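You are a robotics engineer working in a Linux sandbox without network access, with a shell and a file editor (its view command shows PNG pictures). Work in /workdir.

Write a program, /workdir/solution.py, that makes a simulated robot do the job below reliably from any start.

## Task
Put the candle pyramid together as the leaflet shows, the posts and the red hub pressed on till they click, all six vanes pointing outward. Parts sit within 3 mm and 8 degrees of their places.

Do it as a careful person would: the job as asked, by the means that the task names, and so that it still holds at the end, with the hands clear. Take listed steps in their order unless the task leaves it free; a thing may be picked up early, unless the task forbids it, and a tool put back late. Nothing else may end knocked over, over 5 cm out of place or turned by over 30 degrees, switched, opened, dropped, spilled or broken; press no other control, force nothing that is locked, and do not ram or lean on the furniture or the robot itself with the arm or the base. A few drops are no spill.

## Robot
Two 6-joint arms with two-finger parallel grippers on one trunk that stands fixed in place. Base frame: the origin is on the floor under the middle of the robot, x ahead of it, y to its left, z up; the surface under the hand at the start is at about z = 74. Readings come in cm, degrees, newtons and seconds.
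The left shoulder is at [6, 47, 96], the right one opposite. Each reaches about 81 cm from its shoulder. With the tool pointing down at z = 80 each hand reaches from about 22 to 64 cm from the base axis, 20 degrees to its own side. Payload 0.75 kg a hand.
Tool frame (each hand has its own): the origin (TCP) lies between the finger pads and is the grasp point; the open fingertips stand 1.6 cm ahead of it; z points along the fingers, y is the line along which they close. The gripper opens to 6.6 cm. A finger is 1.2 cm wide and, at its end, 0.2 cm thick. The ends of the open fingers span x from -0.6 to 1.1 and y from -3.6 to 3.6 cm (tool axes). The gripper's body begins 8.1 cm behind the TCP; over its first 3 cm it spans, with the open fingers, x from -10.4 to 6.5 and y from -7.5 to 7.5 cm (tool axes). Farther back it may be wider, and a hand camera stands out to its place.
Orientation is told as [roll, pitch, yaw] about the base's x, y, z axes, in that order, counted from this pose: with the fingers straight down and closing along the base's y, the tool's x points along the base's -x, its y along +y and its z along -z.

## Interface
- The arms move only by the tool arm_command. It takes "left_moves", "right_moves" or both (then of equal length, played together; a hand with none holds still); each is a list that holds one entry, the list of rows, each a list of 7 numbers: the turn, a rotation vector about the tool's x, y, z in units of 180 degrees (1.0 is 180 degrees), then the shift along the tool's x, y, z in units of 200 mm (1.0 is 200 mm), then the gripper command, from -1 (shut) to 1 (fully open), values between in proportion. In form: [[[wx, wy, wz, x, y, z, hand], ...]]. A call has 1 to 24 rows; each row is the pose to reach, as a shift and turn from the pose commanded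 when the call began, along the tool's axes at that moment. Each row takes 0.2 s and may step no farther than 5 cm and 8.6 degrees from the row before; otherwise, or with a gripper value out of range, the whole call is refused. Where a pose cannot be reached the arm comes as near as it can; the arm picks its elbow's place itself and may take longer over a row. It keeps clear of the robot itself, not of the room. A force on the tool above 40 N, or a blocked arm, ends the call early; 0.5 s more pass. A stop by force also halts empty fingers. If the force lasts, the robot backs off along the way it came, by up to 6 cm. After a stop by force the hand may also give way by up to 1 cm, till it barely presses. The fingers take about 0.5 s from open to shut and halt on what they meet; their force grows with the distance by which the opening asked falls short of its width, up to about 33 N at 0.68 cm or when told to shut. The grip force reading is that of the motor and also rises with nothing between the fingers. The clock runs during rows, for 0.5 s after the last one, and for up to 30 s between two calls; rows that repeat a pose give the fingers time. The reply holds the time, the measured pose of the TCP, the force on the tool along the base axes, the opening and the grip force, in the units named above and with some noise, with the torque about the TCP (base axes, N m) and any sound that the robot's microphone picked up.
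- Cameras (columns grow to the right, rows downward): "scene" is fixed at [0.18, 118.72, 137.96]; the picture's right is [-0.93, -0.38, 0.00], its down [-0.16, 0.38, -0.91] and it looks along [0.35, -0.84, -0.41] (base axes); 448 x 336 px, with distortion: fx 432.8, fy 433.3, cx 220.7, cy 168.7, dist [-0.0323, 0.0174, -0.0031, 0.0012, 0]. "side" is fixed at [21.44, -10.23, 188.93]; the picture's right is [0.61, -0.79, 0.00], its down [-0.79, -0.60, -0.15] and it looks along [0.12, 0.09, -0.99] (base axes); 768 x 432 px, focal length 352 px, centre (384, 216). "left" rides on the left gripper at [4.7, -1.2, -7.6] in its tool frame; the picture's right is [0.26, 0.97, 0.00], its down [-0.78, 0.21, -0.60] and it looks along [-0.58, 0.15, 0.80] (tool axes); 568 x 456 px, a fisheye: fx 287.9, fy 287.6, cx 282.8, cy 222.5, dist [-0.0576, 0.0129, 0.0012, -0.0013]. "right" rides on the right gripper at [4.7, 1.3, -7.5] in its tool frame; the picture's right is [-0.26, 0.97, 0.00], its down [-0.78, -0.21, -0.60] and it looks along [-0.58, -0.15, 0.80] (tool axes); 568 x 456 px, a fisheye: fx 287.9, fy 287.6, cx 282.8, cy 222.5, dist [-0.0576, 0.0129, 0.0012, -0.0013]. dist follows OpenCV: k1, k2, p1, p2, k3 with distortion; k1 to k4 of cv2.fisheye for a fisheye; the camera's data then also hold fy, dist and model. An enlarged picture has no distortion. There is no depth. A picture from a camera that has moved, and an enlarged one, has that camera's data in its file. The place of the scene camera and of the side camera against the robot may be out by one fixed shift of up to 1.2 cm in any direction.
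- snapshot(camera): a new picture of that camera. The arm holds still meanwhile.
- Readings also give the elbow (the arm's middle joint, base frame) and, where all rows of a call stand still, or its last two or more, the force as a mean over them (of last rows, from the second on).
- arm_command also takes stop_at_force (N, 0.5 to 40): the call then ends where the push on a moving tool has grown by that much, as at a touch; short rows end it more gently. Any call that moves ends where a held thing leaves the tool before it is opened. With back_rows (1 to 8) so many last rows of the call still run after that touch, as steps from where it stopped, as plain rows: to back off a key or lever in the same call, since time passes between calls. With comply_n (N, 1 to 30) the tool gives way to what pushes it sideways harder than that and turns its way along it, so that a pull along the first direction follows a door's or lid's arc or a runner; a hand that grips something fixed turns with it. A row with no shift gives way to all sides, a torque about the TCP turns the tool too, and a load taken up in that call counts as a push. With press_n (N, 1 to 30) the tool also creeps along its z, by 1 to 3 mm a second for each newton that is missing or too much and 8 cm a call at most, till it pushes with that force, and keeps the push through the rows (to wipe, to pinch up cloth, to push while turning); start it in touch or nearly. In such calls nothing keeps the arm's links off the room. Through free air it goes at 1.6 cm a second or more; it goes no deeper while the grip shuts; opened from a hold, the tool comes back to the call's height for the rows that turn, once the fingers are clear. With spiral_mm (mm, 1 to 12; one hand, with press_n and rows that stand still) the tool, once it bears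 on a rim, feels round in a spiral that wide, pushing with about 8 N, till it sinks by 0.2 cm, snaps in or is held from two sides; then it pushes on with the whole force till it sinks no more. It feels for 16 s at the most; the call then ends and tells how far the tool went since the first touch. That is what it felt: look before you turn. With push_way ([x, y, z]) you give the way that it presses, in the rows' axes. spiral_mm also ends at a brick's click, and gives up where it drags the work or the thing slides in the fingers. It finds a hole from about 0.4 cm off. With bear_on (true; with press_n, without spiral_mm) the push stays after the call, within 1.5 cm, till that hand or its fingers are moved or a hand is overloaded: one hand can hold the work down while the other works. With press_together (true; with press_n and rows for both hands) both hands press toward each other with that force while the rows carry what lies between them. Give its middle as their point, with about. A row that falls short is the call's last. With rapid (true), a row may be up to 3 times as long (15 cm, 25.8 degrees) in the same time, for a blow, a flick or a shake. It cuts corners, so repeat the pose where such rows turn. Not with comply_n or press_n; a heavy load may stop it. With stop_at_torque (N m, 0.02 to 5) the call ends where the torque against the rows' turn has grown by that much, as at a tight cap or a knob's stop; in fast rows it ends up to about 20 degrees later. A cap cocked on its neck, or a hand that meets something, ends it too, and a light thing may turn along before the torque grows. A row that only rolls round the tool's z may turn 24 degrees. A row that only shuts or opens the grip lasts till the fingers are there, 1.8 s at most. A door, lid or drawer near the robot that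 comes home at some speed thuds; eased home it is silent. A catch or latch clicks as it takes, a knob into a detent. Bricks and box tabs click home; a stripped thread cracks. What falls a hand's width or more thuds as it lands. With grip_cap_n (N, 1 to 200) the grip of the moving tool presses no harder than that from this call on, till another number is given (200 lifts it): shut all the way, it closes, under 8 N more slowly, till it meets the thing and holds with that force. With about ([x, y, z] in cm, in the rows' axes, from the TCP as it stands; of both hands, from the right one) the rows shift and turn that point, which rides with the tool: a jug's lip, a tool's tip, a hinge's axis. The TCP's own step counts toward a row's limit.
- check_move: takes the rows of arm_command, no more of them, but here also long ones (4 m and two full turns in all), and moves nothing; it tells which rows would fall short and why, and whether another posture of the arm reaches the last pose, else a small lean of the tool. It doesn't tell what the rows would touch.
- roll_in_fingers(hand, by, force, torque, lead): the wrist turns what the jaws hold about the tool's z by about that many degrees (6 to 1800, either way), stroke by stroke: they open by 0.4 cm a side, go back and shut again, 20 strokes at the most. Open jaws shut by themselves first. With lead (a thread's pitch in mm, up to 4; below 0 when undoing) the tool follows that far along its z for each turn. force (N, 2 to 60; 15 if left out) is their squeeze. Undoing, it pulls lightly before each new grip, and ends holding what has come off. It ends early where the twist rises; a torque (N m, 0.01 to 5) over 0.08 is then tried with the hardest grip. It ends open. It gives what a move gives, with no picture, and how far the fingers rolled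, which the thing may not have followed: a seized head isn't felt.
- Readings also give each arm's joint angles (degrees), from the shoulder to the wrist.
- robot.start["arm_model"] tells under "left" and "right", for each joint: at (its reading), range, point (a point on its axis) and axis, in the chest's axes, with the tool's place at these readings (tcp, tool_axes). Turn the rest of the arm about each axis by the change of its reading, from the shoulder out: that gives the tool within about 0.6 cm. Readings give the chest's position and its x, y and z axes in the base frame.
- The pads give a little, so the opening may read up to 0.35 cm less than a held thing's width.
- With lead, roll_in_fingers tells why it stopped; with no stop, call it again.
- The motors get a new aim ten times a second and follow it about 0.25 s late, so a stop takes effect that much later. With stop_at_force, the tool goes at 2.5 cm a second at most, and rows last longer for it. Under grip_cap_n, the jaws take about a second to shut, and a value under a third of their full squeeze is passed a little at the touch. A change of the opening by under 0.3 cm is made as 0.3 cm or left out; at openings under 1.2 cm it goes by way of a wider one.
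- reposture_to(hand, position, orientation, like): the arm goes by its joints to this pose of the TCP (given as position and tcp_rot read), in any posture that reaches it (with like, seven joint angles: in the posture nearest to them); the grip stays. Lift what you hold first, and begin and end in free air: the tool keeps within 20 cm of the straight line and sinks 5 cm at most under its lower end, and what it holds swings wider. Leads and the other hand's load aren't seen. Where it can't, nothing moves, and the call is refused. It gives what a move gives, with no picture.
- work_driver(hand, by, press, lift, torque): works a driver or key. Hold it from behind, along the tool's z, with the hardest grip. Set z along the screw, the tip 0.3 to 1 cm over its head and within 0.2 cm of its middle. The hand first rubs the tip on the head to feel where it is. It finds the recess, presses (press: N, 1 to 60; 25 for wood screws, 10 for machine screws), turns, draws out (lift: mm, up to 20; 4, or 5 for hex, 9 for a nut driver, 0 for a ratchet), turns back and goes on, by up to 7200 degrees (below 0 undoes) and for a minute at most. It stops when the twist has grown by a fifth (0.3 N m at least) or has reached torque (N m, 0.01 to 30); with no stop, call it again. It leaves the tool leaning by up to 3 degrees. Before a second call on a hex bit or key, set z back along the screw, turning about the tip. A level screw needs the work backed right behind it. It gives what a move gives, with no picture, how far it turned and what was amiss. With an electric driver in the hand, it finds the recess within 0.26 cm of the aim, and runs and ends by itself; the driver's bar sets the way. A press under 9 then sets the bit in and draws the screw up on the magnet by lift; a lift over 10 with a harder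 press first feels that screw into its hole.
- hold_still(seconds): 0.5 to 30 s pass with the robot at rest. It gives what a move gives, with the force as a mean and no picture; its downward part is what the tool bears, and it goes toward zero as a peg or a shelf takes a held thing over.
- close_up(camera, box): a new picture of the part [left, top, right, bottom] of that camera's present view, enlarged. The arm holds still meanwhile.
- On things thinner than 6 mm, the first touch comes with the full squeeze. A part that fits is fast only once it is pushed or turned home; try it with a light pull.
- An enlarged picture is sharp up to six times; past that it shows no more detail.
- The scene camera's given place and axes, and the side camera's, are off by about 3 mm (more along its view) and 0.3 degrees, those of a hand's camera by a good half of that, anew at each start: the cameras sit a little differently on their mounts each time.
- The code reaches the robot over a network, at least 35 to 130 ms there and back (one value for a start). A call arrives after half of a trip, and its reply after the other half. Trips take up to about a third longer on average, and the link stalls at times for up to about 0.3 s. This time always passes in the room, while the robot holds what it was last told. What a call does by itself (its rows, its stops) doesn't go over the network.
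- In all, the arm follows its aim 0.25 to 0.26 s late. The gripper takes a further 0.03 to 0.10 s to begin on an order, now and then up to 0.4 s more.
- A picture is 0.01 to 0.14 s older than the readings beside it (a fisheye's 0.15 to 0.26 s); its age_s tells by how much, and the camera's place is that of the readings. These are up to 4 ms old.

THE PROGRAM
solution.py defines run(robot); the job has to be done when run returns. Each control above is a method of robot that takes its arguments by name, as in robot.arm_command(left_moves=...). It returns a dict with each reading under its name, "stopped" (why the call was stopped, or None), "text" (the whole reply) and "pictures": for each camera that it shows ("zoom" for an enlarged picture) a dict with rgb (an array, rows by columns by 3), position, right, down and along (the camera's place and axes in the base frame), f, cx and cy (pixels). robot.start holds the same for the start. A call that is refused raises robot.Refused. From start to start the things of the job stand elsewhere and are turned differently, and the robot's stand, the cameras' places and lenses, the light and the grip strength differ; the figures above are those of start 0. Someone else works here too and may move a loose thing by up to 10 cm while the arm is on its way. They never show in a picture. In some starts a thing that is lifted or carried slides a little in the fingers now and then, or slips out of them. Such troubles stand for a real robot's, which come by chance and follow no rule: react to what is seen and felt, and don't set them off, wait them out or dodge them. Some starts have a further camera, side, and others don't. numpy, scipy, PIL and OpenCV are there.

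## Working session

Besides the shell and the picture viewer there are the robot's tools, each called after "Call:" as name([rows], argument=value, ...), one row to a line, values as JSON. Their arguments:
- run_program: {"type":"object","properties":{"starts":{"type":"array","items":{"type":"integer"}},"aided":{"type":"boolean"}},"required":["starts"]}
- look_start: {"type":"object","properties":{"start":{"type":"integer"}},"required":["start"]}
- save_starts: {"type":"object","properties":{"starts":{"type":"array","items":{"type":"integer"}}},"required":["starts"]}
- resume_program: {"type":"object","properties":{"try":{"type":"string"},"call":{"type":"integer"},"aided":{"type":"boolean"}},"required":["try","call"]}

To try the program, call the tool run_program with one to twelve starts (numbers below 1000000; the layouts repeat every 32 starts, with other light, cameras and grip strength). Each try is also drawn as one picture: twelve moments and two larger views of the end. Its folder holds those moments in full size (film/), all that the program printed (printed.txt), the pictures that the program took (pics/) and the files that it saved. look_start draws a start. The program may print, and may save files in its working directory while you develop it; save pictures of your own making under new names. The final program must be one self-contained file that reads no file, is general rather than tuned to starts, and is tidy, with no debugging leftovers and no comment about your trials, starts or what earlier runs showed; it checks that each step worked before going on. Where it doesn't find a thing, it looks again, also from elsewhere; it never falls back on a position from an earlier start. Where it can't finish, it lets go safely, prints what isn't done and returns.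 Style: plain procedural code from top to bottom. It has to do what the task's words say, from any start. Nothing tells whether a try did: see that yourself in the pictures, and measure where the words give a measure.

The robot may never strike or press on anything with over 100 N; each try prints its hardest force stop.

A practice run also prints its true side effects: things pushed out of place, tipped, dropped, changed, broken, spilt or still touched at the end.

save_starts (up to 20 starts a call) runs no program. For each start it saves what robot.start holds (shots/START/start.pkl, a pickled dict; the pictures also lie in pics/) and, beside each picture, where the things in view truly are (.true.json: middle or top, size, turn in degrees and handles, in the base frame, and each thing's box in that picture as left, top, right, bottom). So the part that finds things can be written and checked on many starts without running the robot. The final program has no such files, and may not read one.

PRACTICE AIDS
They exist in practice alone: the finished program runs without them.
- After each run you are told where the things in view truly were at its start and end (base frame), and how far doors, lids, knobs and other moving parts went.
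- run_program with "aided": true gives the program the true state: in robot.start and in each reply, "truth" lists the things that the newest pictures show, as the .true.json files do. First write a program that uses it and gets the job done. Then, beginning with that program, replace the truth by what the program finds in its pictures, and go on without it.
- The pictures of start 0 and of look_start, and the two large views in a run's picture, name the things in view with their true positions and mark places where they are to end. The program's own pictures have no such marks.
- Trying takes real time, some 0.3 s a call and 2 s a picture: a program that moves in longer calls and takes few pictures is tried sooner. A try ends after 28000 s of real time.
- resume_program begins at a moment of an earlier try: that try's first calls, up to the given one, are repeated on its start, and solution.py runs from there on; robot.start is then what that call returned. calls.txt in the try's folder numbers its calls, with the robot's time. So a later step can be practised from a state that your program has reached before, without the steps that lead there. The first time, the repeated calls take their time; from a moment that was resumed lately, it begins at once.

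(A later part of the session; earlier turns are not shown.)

Call:
resume_program(try="042_start92", call=234)

```text
start 92: the program ran to its end; ended at 672 s after 171 calls; force stops 0; side effects: pyramid tree0 on the floor; pyramid tree1 is still touched; picture: runs/047_start92/film.png
truly, at the start (base frame, cm): pyramid base middle [53.6, -2.3, 75.9], turned 7.0 degrees; turntable middle [65.0, 18.2, 84.2], turned -90.0 degrees; fir tree middle [39.8, 38.6, 77.4], turned -75.0 degrees; candle middle [43.5, -31.3, 77.7], turned -90.0 degrees; fir tree middle [38.2, 12.9, 77.4], turned 179.0 degrees; candle middle [43.5, -36.8, 77.7], turned -90.0 degrees; fir tree middle [52.9, 24.7, 77.4], turned -78.0 degrees; candle middle [43.5, -42.3, 77.7], turned -90.0 degrees; three-armed crown middle [65.7, 33.5, 75.3], turned 83.0 degrees; vane middle [54.7, -32.6, 75.3], turned 27.0 degrees; vane middle [61.0, -22.0, 75.5], turned 74.0 degrees; vane middle [69.0, -23.2, 76.3], turned -90.0 degrees; vane middle [65.0, -45.7, 75.1], turned -132.0 degrees; vane middle [78.1, -31.2, 75.1], turned -54.0 degrees; vane middle [65.3, -34.2, 75.5], turned -138.0 degrees; post middle [46.0, 36.7, 82.4], turned -90.0 degrees
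truly, at the end (base frame, cm): pyramid base middle [53.7, -2.4, 75.9], turned 7.0 degrees; turntable middle [53.9, -2.6, 85.3], turned -70.0 degrees; fir tree middle [-84.6, 11.1, 1.2], turned 88.0 degrees; candle middle [43.5, -31.3, 77.7], turned -90.0 degrees; fir tree middle [51.0, -2.1, 81.0], turned -149.0 degrees; candle middle [43.5, -36.8, 77.7], turned -90.0 degrees; fir tree middle [52.9, 24.7, 77.4], turned -78.0 degrees; candle middle [43.5, -42.3, 77.7], turned -90.0 degrees; three-armed crown middle [65.7, 33.5, 75.3], turned 83.0 degrees; vane middle [54.7, -32.6, 75.3], turned 27.0 degrees; vane middle [61.0, -22.0, 75.5], turned 74.0 degrees; vane middle [69.0, -23.2, 76.3], turned -90.0 degrees; vane middle [65.0, -45.7, 75.1], turned -132.0 degrees; vane middle [78.1, -31.2, 75.1], turned -54.0 degrees; vane middle [65.3, -34.2, 75.5], turned -138.0 degrees; post middle [46.0, 36.7, 82.4], turned -90.0 degrees
3.64 [-0.92  0.02 -0.38]
-0.2 -0.1 -1.6:2.20 | -0.1 -0.1 -1.0:2.31 | 0.1 0.1 -0.8:2.42 | -0.0 0.2 -0.4:2.34 | -0.1 -0.2 -0.0:2.34 | 0.0 0.1 0.3:2.20 | 0.0 0.1 0.7:2.17 | 0.0 0.0 1.0:2.17 | -0.1 0.1 1.3:2.13 | -0.2 0.3 1.7:1.99 | -0.1 0.5 2.0:1.99
-0.1 0.6 2.2:1.93 | -0.7 0.6 1.6:1.61 | -0.6 0.4 1.4:1.71 | -0.6 0.1 0.9:1.82 | -0.5 -0.1 0.5:1.85 | -0.7 -0.2 0.3:1.85 | -0.5 -0.1 -0.1:1.96 | -0.6 -0.1 -0.4:2.03 | -0.4 -0.0 -0.8:2.20 | -0.5 0.0 -1.1:2.20 | -0.7 -0.0 -1.5:2.20
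-1.3 -0.0 -1.6:2.20 | -1.2 0.2 -1.0:2.20 | -0.9 0.0 -0.7:2.20 | -1.0 -0.2 -0.4:2.03 | -1.0 0.1 -0.2:1.93 | -0.9 0.1 0.3:1.85 | -0.8 0.1 0.6:1.82 | -1.1 0.3 1.0:1.68 | -0.8 0.3 1.2:1.71 | -1.0 0.7 1.8:1.57 | -1.0 0.8 2.2:1.54
0.1 0.5 2.0:1.96 | 0.3 0.4 1.6:2.03 | 0.5 0.2 1.2:2.10 | 0.6 0.3 0.9:2.17 | 0.8 0.1 0.6:2.24 | 0.9 0.1 0.2:2.31 | 1.0 -0.1 -0.2:2.45 | 0.5 -0.1 -0.4:2.59 | 0.4 -0.2 -0.8:2.55 | 0.6 -0.1 -1.2:2.55 | -0.0 -0.7 -1.7:0.00
```

```bash
cd /workdir && ls src v | head -120 && wc -l src/*.py && cat src/h_plan.py
```

```text
src:
__pycache__
a2_paint.py
a_geom.py
b_shape.py
c_fit.py
d_parts.py
e_move.py
f_calib.py
g_room.py
h2_ways.py
h_plan.py
i2_find.py
i_see.py
j_act.py
k_do.py
l_place.py
n_survey.py
o_mend.py
p_job.py

v:
L
a.png
b.png
basefits.pkl
cal.pkl
cal0.py
cal2.pkl
cands.pkl
cands2.pkl
carve.py
col.py
d6.py
dev.py
devlog.py
dump.py
ed.py
exp6.py
exp7.py
exp8.py
exp9.py
fitbase.py
fr.py
fr2.py
fr3.py
kin1.py
kin2.py
kindata.pkl
l1
l3
log1.pkl
log2_418.pkl
log2_463.pkl
log2_525.pkl
log3.pkl
log4_3564.pkl
log4_3775.pkl
log5.pkl
log6.pkl
log7.pkl
m1.py
mont.py
names.py
parts.py
run10.py
run11.py
run12.py
run13.py
run14.py
run8.py
run9.py
scenes.png
seq.sh
sum.sh
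sv.py
t1.py
t10.py
t11.py
t12.py
t13.py
t14.py
t15.py
t16.py
t17.py
t18.py
t19.py
t2.py
t20.py
t21.py
t22.py
t23.py
t24.py
t25.py
t26.py
t27.py
t28.py
t3.py
t4.py
t5.py
t6.py
t7.py
t8.py
t9.py
truth.py
w0.py
x1.py
x2.py
    35 src/a2_paint.py
   152 src/a_geom.py
   148 src/b_shape.py
   161 src/c_fit.py
   135 src/d_parts.py
   274 src/e_move.py
    45 src/f_calib.py
   162 src/g_room.py
   178 src/h2_ways.py
   129 src/h_plan.py
   177 src/i2_find.py
   115 src/i_see.py
    83 src/j_act.py
   126 src/k_do.py
   256 src/l_place.py
   156 src/n_survey.py
   134 src/o_mend.py
   113 src/p_job.py
  2579 total


# ------------------------------------------------------------ choosing grasps

def pinches(point, closing, toward, leans, width, cost=0.0, depth=0.0, final=True):
    """Grasps on a point that lies depth ahead of the TCP, leaning about the closing line.

    pose is the tool in the part's frame as it comes, shut as it holds; a final grasp can put the part in."""
    grasps = []
    for lean in leans:
        z = turn(lean * np.asarray(closing)) @ toward
        for y in (closing, -closing):
            x = np.cross(y, z)
            T = frame(point - depth * z - 0.1 * x, np.stack([x, y, z], 1))
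            grasps.append(Record(pose=T, shut=T, width=width, cost=cost + 0.8 * (x[2] > 0.2), final=final))
            grasps[-1].plain = grasps[-1]
    return grasps


def askew(grasps, point, angles, axis=EX):
    """The grasps, and the same turned about an axis of the part, or with None about the tool's x.

    The fingers set the part right as they shut."""
    return grasps + [Record(**{**vars(g), "cost": g.cost + 0.2 + (a / 35) ** 2, "width": g.width + abs(a) / 35,
                               "pose": nudged(g.pose, np.r_[a * (g.pose[:3, 0] if axis is None else axis), ORIGIN], point)})
                     for g in grasps for a in angles]


def upright_pinches(spots, leans, angles=()):
    """Grasps across a round part; from the side they may be askew by the angles, for when it lies."""
    grasps = []
    for height, width, cost, depth in spots:
        for lean in leans:
            plain = pinches(height * EZ, EY, -EZ, [lean], width, cost + height * np.sin(np.radians(lean)) ** 2 / 8, depth)
            grasps += askew(plain, height * EZ, angles if depth and 40 < lean < 140 else ())
    return grasps


def vane_pinches():
    """On the head's sides, for putting it in; on the peg, the head's length or the blade, for picking it up."""
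    head, peg, middle = 1.05 * EZ, -0.55 * EZ, 0.38 * EZ
    sideways = [*range(30, 151, 15), *range(-150, -29, 15)]
    grasps = askew(pinches(head, EY, -EZ, range(-60, 61, 15), 1.2, 0, 0.8), head, (-25, -13, 13, 25))
    grasps += askew(pinches(peg, EX, EZ, range(-135, 136, 15), 0.66, 1.0, 1.3, False), peg, (-30, -15, 15, 30), EZ)
    grasps += askew(pinches(middle, EZ, EX, sideways, 3.2, 1.5, 1.3, False), middle, (-14, 14))
    grasps += askew(pinches(1.18 * EZ, EX, -EZ, range(-45, 46, 15), 1.13, 2.5, 2.05, False), 1.6 * EZ, (-26, -13, 13, 26), None)
    across, normal = PITCH[:3, 1], PITCH[:3, 2]
    for along, out in ((4.8, 0.4), (6.8, 1.0)):
        for sign in (1, -1):
            point = along * EX + 1.18 * EZ - sign * out * across
            grasps += askew(pinches(point, normal, sign * across, sign * np.arange(-60, 81, 20), 0.25, 0.3, 0.6, False),
                            point, (-45, -33, -18, 18, 33, 45))
    for along, width in ((4.5, 3.1), (7.3, 4.2)):
        grasps += pinches(along * EX + 1.18 * EZ, across, normal, np.add(sideways, 90), width, 2.0, 1.1, False)
    return grasps


LEANS, SKEWS = (0, 15, 25, 35, 45, 55, 65, 75, 85, 95, 110, 130, 150, 180), (-32, -17, 17, 32)
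GRASPS = {
    "turntable": upright_pinches([(13.5, 0.5, 0, 0), (10, 0.5, 0.2, 0), (3.6, 1.6, 1, 0.8)], LEANS),
    "tree": upright_pinches([(2.7, 2.3, 0, 0), (2.7, 2.3, 0.6, 0.9), (4.1, 1.7, 1, 0.7)], LEANS, SKEWS),
    "post": upright_pinches([(9.3, 1.6, 0, 0), (6.5, 1.6, 0, 0), (12.4, 1.8, 0.6, 0), (4.3, 1.6, 0.5, 0),
                             (9.3, 1.6, 1, 1.0), (4.3, 1.6, 1.2, 1.0), (12.4, 1.8, 1.4, 0.9)], LEANS, SKEWS),
    "crown": [g for along in (3.3, 5) for g in pinches(along * EX + 0.55 * EZ, EY, -EZ, range(-180, 180, 10), 2.4, 0, 1.3)],
    "hub": upright_pinches([(2.35, 2.2, 0, 0.9)], LEANS[:7])
    + askew(pinches(3.3 * EY + 0.7 * EZ, EZ, -EY, (-40, 0, 40), 1.4, 1, 0.6, False), 3.3 * EY + 0.7 * EZ, (-20, 20)),
    "vane": vane_pinches(),
    "candle": upright_pinches([(5.3, 1.35, 0, 0), (5.5, 1.35, 0.7, 1.1), (2.2, 1.35, 1.2, 1.1)], LEANS, SKEWS),
}
BLADE_SPOT = np.array([3.8, 0, 1.18])
HANDLES = {"turntable": upright_pinches([(13.5, 0.5, 0, 0), (10, 0.5, 0.2, 0)], LEANS[:9]),
           "hub": askew(pinches(BLADE_SPOT, EY, -EZ, range(-60, 76, 15), 2.9, 0, 0.2), BLADE_SPOT, (-20, 20)),
           "base": upright_pinches([(1.05, 2.1, 0, 1.2)], LEANS[:7])}
SPINS = {"base": 15, "turntable": 15, "tree": 15, "post": 15, "crown": 120, "hub": 15, "vane": 360, "candle": 10}
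HOVER = {"turntable": 2.4, "tree": 2.0, "post": 2.4, "crown": 6.3, "hub": 2.2, "vane": 2.2, "candle": 2.5}
CLICKING = ("post", "hub")
BACK = 5.0


def spins(kind):
    return np.array([spin(a * EZ) for a in range(0, 360, SPINS[kind])])


def open_span(width, room=2.0):
    return min(max(width + room, 0), FULL_OPENING)


def backed(T, distance):
    return shifted(T, -distance * T[:3, 2])


def stance_cost(room, arm, q, span, rise):
    """What it costs in nearness to things to come in along the fingers to q, and to rise from there."""
    T, cost = links(arm.shoulder, q)[2], 0.0
    for pose, wanted in ((T, 0.7), (backed(T, BACK / 2), 1.2), (backed(T, BACK), 1.8), (shifted(T, rise * EZ), 1.2)):
        near = nearest_posture(arm, pose, q)
        if near is None or abs(near - q).max() > 45 or abs(near[4]) < 8 or near[2] < 18:
            return np.inf
        least = arm_gap(room, arm, near, span)
        if least < 0.03:
            return np.inf
        cost += 1.5 * max(1 - least / wanted, 0) ** 2
    return cost


def push_cost(arm, poses):
    """What it costs that a push with a leaning tool twists the soft wrist."""
    lean, out = HAND_LENGTH * poses[:, :2, 2], unit(poses[:, :2, 3] - arm.shoulder[:2])
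    return 0.07 * abs((lean * out).sum(1)) + 0.25 * abs((lean * out[:, ::-1] * [1, -1]).sum(1))


def best_stance(room, arm, poses, span, rise, limit=np.inf, pushing=False):
    """The cheapest of the tool poses, with its posture and cost."""
    q, strain = easiest_postures(arm.shoulder, poses)
    strain = strain + pushing * push_cost(arm, poses)
    best = Record(cost=np.inf)
    for k in np.argsort(strain):
        if strain[k] + 0.05 >= min(best.cost, limit):
            break
        cost = strain[k] + stance_cost(room, arm, q[k], span, rise)
        if cost < best.cost:
            best = Record(cost=cost, pose=poses[k], q=q[k], index=k)
    return best


for kind, grasps in GRASPS.items():
    grasps[:] = [g for g in grasps if all(
        gap(hand_solid(round(open_span(g.width, 1.2), 1)), backed(g.pose, back), SOLIDS[kind].cloud) > 0.1
        for back in (0, 1.5, 3))]
```

```bash
cd /workdir && cat src/h2_ways.py src/k_do.py
```

```text
# ------------------------------------------------- planning a part's way to its seat

HAND_OVER_COST, SET_DOWN_COST, DRAG_COST = 3.0, 14.0, 14.0
MEETING_SPOTS = np.array([(x, y, z) for x in (31, 38) for y in (-12, 0, 12) for z in (90, 98, 107)], float)
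MEETINGS = np.array([frame(MEETING_SPOTS[k % len(MEETING_SPOTS)], R)
                     for k, R in enumerate(Rotation.random(6000, random_state=0).as_matrix())])
TOUCHES = np.array([frame(ORIGIN, tool_turn(tilt, heading)) @ frame([-0.7, 0, -1.6])
                    for tilt in range(15, 51, 4) for heading in range(-180, 180, 8)])
NO_WAY, BY_THE_TABLE = Record(cost=np.inf), Record(cost=SET_DOWN_COST, by=0)


def new_search(world, kind, seats):
    """What the planning for a kind of part keeps at hand. A setting is a turn of the rotor, with its cost."""
    carrier, middle = carrier_of(world, kind), first_of(world, "base").pose[:3, 3]
    moving = [p for p in world.parts if p.holder or p.kind == kind and is_loose(p) and norm(p.pose[:3, 3] - middle) < 12]
    spots = np.array([seat @ turned_by for seat in seats for turned_by in spins(kind)])
    search = Record(world=world, kind=kind, spots=spots, settings=[], known={}, least={})
    can_turn = kind == "tree" or kind == "vane" and bool(riders(world, carrier))
    for by in [0] + [30, -30, 60, -60, 90, -90, 120, -120, 150, -150, 180] * can_turn:
        turn_in_mind(carrier, by)
        cost = (1.5 + abs(by) / 60 + world.spoiled.get("swing", 0)) * (by != 0)
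        search.settings.append(Record(by=by, cost=cost, room=room_of(world, moving), goals=pose_of(carrier) @ spots))
        turn_in_mind(carrier, -by)
    goals, costs = (np.array([getattr(s, name) for s in search.settings]) for name in ("goals", "cost"))
    for arm in world.arms.values():
        least = {g: (easiest_postures(arm.shoulder, goals @ g.shut)[1].min(1) + costs).min()
                 for g in GRASPS[kind] if g.final and g.plain is g}
        search.least[arm] = np.array([least.get(g.plain, np.inf) for g in GRASPS[kind]])
    return search


def way_in(search, arm, hold, limit):
    """How an arm can put the part into a seat as it holds it, and by how much the rotor has to be turned for that."""
    best, key = NO_WAY, (arm.side, "place")
    for setting in search.settings if hold.final else []:
        effort = setting.cost + search.world.spoiled.get(key, 0)
        stance = best_stance(setting.room, arm, setting.goals @ hold.shut, open_span(hold.width, 1), HOVER[search.kind],
                             min(best.cost, limit) - effort, search.kind in CLICKING)
        if effort + stance.cost < best.cost:
            best = Record(cost=effort + stance.cost, act="place", key=key, by=setting.by, stance=stance,
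                          seat=search.spots[stance.index])
    return best


@lru_cache(100000)
def hands_apart(first, second, turned_by):
    """Whether two hands on one part keep clear of each other as one comes and the other goes."""
    second = turned_grasp(second, spin(turned_by * EZ))
    for staying, moving in ((first, second), (second, first)):
        cloud = apply(staying.shut, hand_solid(round(staying.width, 1)).cloud).astype(np.float32)
        hand = hand_solid(round(open_span(moving.width), 1))
        if any(gap(hand, backed(moving.shut, back), cloud) < 0.7 for back in (0, BACK / 2, BACK)):
            return False
    return True


def meeting(search, giver, hold, grasp, limit):
    """The postures of both arms for a hand-over."""
    taker, room = other_arm(search.world, giver), search.settings[0].room
    poses = MEETINGS @ frame(-MIDDLES[search.kind])
    (giving, first), (taking, second) = (easiest_postures(a.shoulder, poses @ g.shut)
                                         for a, g in ((giver, hold), (taker, grasp)))
    costs = 0.5 * (first + second) + (MEETINGS[:, 2, 3] - 90) / 40
    for k in np.argsort(costs)[:40]:
        if costs[k] >= limit:
            break
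        sides = ((giver, giving[k], hold, taker, taking[k]), (taker, taking[k], grasp, giver, giving[k]))
        if all(stance_cost(room, arm, q, FULL_OPENING, 0) == 0
               and arm_gap(Record(cloud=arm_cloud(other, beside, 0), table=0), arm, q, g.width) > 0.3
               for arm, q, g, other, beside in sides):
            if body_gap(room, SOLIDS[search.kind], poses[k]) > 2:
                return Record(cost=costs[k], giving=giving[k], taking=taking[k])
    return NO_WAY


def way_on(search, arm, hold, passes, limit=np.inf):
    """The cheapest way from a hold to a seat, with up to so many hand-overs."""
    best, searched = search.known.get((arm, hold, passes), (NO_WAY, -np.inf))
    if best.cost < searched or limit <= searched:
        return best
    best, other = way_on(search, arm, hold, 0, limit) if passes else way_in(search, arm, hold, limit), other_arm(search.world, arm)
    if passes:
        grasps, turns = GRASPS[search.kind], range(0, 360, max(45, SPINS[search.kind]))
        least = np.minimum(search.least[other], HAND_OVER_COST + search.least[arm].min() if passes > 1 else np.inf)
        facing = np.array([g.shut[:3, 2] for g in grasps]) @ np.transpose([hold.shut[:3, 2] @ turn(a * EZ) for a in turns])
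        costs = [g.cost + search.world.spoiled.get((other.side, g), 0) if g.plain is g else np.inf for g in grasps]
        efforts = HAND_OVER_COST + np.array(costs)[:, None] + 0.4 * facing
        bounds = efforts + least[:, None]
        for k, t in zip(*np.unravel_index(np.argsort(bounds, None), bounds.shape)):
            allowed = min(best.cost - 0.5, limit, 18)
            if bounds[k, t] >= allowed:
                break
            if hands_apart(hold, grasps[k], turns[t]):
                rest = way_on(search, other, grasps[k], passes - 1, allowed - efforts[k, t])
                if efforts[k, t] + rest.cost < allowed:
                    grasp = turned_grasp(grasps[k], spin(turns[t] * EZ))
                    place = meeting(search, arm, hold, grasp, allowed - efforts[k, t] - rest.cost)
                    if place.cost < np.inf:
                        best = Record(cost=efforts[k, t] + rest.cost + place.cost, act="pass", key=(other.side, grasps[k]),
                                      by=rest.by, grasp=grasp, meeting=place)
    search.known[arm, hold, passes] = best, limit
    return best


def turned_grasp(grasp, turned_by):
    return Record(**{**vars(grasp), "pose": turned_by @ grasp.pose, "shut": turned_by @ grasp.shut})


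def pick_options(search, part):
    """The grasps on a loose part, each with the least that its whole way can cost.

    Where room is short, a grasp may be taken with a narrower opening or a little higher.
    A part that is stuck in its seat has to be drawn out as it was put in."""
    world, options = search.world, []
    grasps = [g for g in GRASPS[part.kind] if g.plain is g or not (part.kind in ROUND and stands(part.pose))]
    stuck = norm(search.settings[0].goals[:, :3, 3] - part.pose[:3, 3], axis=1).min() < STEPS[part.kind].depth
    room = room_of(world, [part])
    room.table = min(room.table, np.inf if hangs(part) else corners_of(part)[:, 2].min()) - 0.05
    poses = part.pose @ spins(part.kind) @ np.array([g.pose for g in grasps])[:, None]
    for arm in world.arms.values():
        passed = HAND_OVER_COST + min(search.least[other_arm(world, arm)].min(), HAND_OVER_COST + search.least[arm].min())
        passed = min(passed, SET_DOWN_COST)
        strains = easiest_postures(arm.shoulder, poses)[1].min(1)
        onward = dict(zip(GRASPS[part.kind], np.minimum(search.least[arm], passed)))
        for grasp, tools, strain, least in zip(grasps, poses, strains, map(onward.get, grasps)):
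            low = tools[:, 2, 3].min() < room.table + 4
            variants = [(0, 0), (0.9, 0)] + [(0, 0.3), (0.9, 0.3), (0.5, 0.6)] * int(low)
            for narrower, higher in variants if grasp.final or not stuck else []:
                effort = grasp.cost + world.spoiled.get((part, arm.side, grasp), 0) + 1.5 * narrower + 3 * higher
                options.append(Record(bound=effort + strain + least, effort=effort, least=least, part=part, room=room, arm=arm,
                                      grasp=grasp, width=grasp.width - narrower, tools=tools, higher=higher))
    return options


def way_up(search, parts):
    """The cheapest way for one of the loose parts; it begins with picking it up.

    From a tight spot, a part may have to be set down in the open to be taken in another way."""
    best = NO_WAY
    for o in sorted((option for part in parts for option in pick_options(search, part)), key=lambda option: option.bound):
        allowed = best.cost - 0.3 - o.effort
        if o.bound - o.effort >= allowed:
            break
        stance = best_stance(o.room, o.arm, frame(o.higher * EZ) @ o.tools, open_span(o.width), 3, allowed - o.least)
        if stance.cost + o.least < allowed:
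            rest = way_on(search, o.arm, o.grasp.plain, 2, min(allowed - stance.cost, SET_DOWN_COST))
            rest = rest if rest.cost < SET_DOWN_COST else BY_THE_TABLE
            if stance.cost + rest.cost < allowed:
                grasp = turned_grasp(o.grasp, spins(search.kind)[stance.index])
                grasp.width = o.width
                best = Record(cost=o.effort + stance.cost + rest.cost, act="pick", key=(o.part, o.arm.side, o.grasp), by=rest.by,
                              part=o.part, arm=o.arm, grasp=grasp, stance=stance)
    return best


def way_nearer(world, part):
    """How the shut fingertips can drag a lying part toward a shoulder or into the open.

    At the limit of reach that is surer than a poor grasp; elsewhere it is the last resort."""
    body, room, best = SOLIDS[part.kind], room_of(world, [part]), NO_WAY
    spot, cloud = apply(part.pose, EZ if part.kind == "vane" else MIDDLES[part.kind]), apply(part.pose, body.cloud)
    spot[2] = cloud[norm((cloud - spot)[:, :2], axis=1) < 0.6, 2].max()
    tools, near = frame(spot) @ TOUCHES, cKDTree(room.cloud)
    shifts = [polar(length, bearing) for length in (4, 7) for bearing in range(0, 360, 15)]
    for arm in free_arms(world, spot):
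        stance, reach = best_stance(room, arm, tools, 0, 3), norm((spot - arm.shoulder)[:2])
        for shift in shifts if stance.cost < np.inf else []:
            left = norm((spot + shift - arm.shoulder)[:2])
            gain = max(reach, 58) - max(left, 58) + np.diff(np.minimum(near.query([spot, spot + shift])[0], 7))[0] / 2
            cost = (DRAG_COST if reach > 68 else 3 * DRAG_COST) + stance.cost / 3 - gain / 2 + world.spoiled.get((part, arm), 0)
            if gain > 1 and cost < best.cost and spot[0] + shift[0] > world.mat[0][0] + 5:
                path = straight_path(arm, stance.q, shifted(stance.pose, shift))
                if path and all(arm_gap(room, arm, q, 0) > 0.3 for q in path) and all(
                        gap(body, shifted(part.pose, share * shift), room.cloud) > 0.1 for share in (0.5, 1)):
                    best = Record(cost=cost, act="drag", key=(part, arm), by=0, part=part, arm=arm, stance=stance, shift=shift)
    return best


# ------------------------------------------------------ gripping and handing over

EMPTY, BEARING_FORCE = 0.04, 16
# Light round parts are carried in a light grip, so that the pads do not shoot one away if it slips.
CARRYING_GRIP = {"tree": 10, "post": 10, "candle": 10}


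def settle(arm, point, tolerance=0.15):
    """Steers the TCP to a point, or till the fingers bear on something. Returns how far off it stays."""
    for _ in range(3):
        if norm(point - arm.pose[:3, 3]) > tolerance and arm.force[2] < BEARING_FORCE:
            if steer(arm, [arm.pose[:3, 3]], point - arm.pose[:3, 3], weights=(1, 1, 1)):
                return np.inf
    return norm(point - arm.pose[:3, 3])


def reach_for(world, arm, part, grasp, q):
    """Brings the open fingers round a part, by sight.

    Returns None, or its pose as this hand sees it: without and with a round part's turn about its axis."""
    T, start, views = links(arm.shoulder, q)[2], pose_of(part), []
    make_way(world, arm, q)
    if not go(world, arm, nearest_posture(arm, backed(T, BACK), q), open_span(grasp.width)):
        return None
    slack = (4, 4, 4, 0.6, 0.6, 0.6) if part.holder else (4, 4, 6, 1, 1, 0.3)
    for back, search, widest in ((1.8, 2.5, 60 * (part.kind in SYMMETRY)), (0, 0, 0)):
        views.append(look_at(arm, part))
        found = refit(world, views, part, slack, search, widest)
        if not found.sure or is_loose(part) and overlaps(part.kind, found.pose, [p for p in world.parts if p is not part]):
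            part.lost = not part.holder
            return None
        believe(world, part, found.pose)
        goal = (found.pose @ inv(start) if riders(world, part) else motion_of(part.kind, start, found.pose)) @ T
        if norm(goal[:3, 3] - T[:3, 3]) > 2 or norm(turn_of(inv(T) @ goal)) > 20:
            return None
        if glide(arm, backed(goal, back), 0.8 + back / 3) or not back and settle(arm, goal[:3, 3]) > 0.7:
            glide(arm, backed(arm.pose, BACK / 2), 1.0, free=False)
            return None
    return motion_of(part.kind, start, found.pose) @ start, found.pose


def shut_on(arm, part, grasp, seen):
    """Shuts the fingers. Returns where that leaves the part in them, or None if they hold nothing of its width."""
    set_fingers(arm, 0, 5, CARRYING_GRIP.get(part.kind, FULL_GRIP))
    if not max(0.6 * grasp.plain.width - 0.75, EMPTY) <= arm.opening < grasp.plain.width + 0.5:
        return None
    plain, grip = inv(grasp.shut) @ grasp.pose @ inv(arm.pose) @ np.array(seen)
    return shifted(grip, -(plain @ grasp.shut)[1, 3] * EY)


def take_hold(arm, part, grasp, grip):
    part.holder, part.grip, part.grasp, arm.load = arm, grip, grasp, part


def let_go(arm, wider=1.4):
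    """Opens the fingers a little and draws them back."""
    set_fingers(arm, open_span(max(arm.opening, 0.3), wider), 4)
    for back in (BACK, BACK / 2):
        if glide(arm, backed(arm.pose, back), 1.0) != "out of reach":
            break


def still_held(world, arm):
    """Checks by the opening and by sight that the hand has its part, and how."""
    part = arm.load
    seen = see_hold(world, arm, [look_at(arm, part)])
    if arm.opening < (EMPTY if part.grasp.plain.width < 1 else 0.3) and not (seen and part.kind == "vane"):
        part.pose, part.holder, part.lost, arm.load = pose_of(part), None, True, None
    return arm.load is part


def pick(world, part, way):
    arm, grasp = way.arm, way.grasp
    seen = reach_for(world, arm, part, grasp, way.stance.q)
    if seen is None:
        return False
    grip = shut_on(arm, part, grasp, seen)
    if grip is None:
        part.lost = True
        let_go(arm)
        return False
    rise = 11 if hangs(part) else 3.5
    take_hold(arm, part, grasp, grip)
    part.failures = 0
    glide(arm, shifted(arm.pose, rise * EZ), 1.0, free=False)
    return True


def drag(world, part, way):
    """Presses the shut fingertips lightly on a part and draws it along. Where it ends up has to be seen."""
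    arm = way.arm
    if reach_for(world, arm, part, Record(width=-np.inf), way.stance.q) is not None:
        pressed = shifted(arm.pose, -0.8 * EZ)
        if not glide(arm, pressed, 0.5, free=False) and not glide(arm, shifted(pressed, way.shift), 0.5, free=False):
            part.pose = shifted(part.pose, way.shift)
        part.lost = True
        glide(arm, shifted(arm.pose, 3.5 * EZ), 1.0, free=False)
    return False


def hand_over(world, part, way):
    giver, taker = part.holder, other_arm(world, part.holder)
    make_way(world, giver, way.meeting.giving)
    if not go(world, giver, way.meeting.giving):
        return False
    seen = reach_for(world, taker, part, way.grasp, way.meeting.taking)
    if seen is None:
        return False
    grip = shut_on(taker, part, way.grasp, seen)
    if grip is None:
        let_go(taker)
        return False
    giver.load = None
    take_hold(taker, part, way.grasp, grip)
    let_go(giver)
    return True


def hold_of(part):
    """The grasp as it is by the last measurement."""
    G = inv(part.grip)
    hold = Record(pose=G, shut=G, width=max(part.holder.opening, 0.2) + 0.2, final=part.grasp.final)
    hold.plain = hold
    return hold
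```

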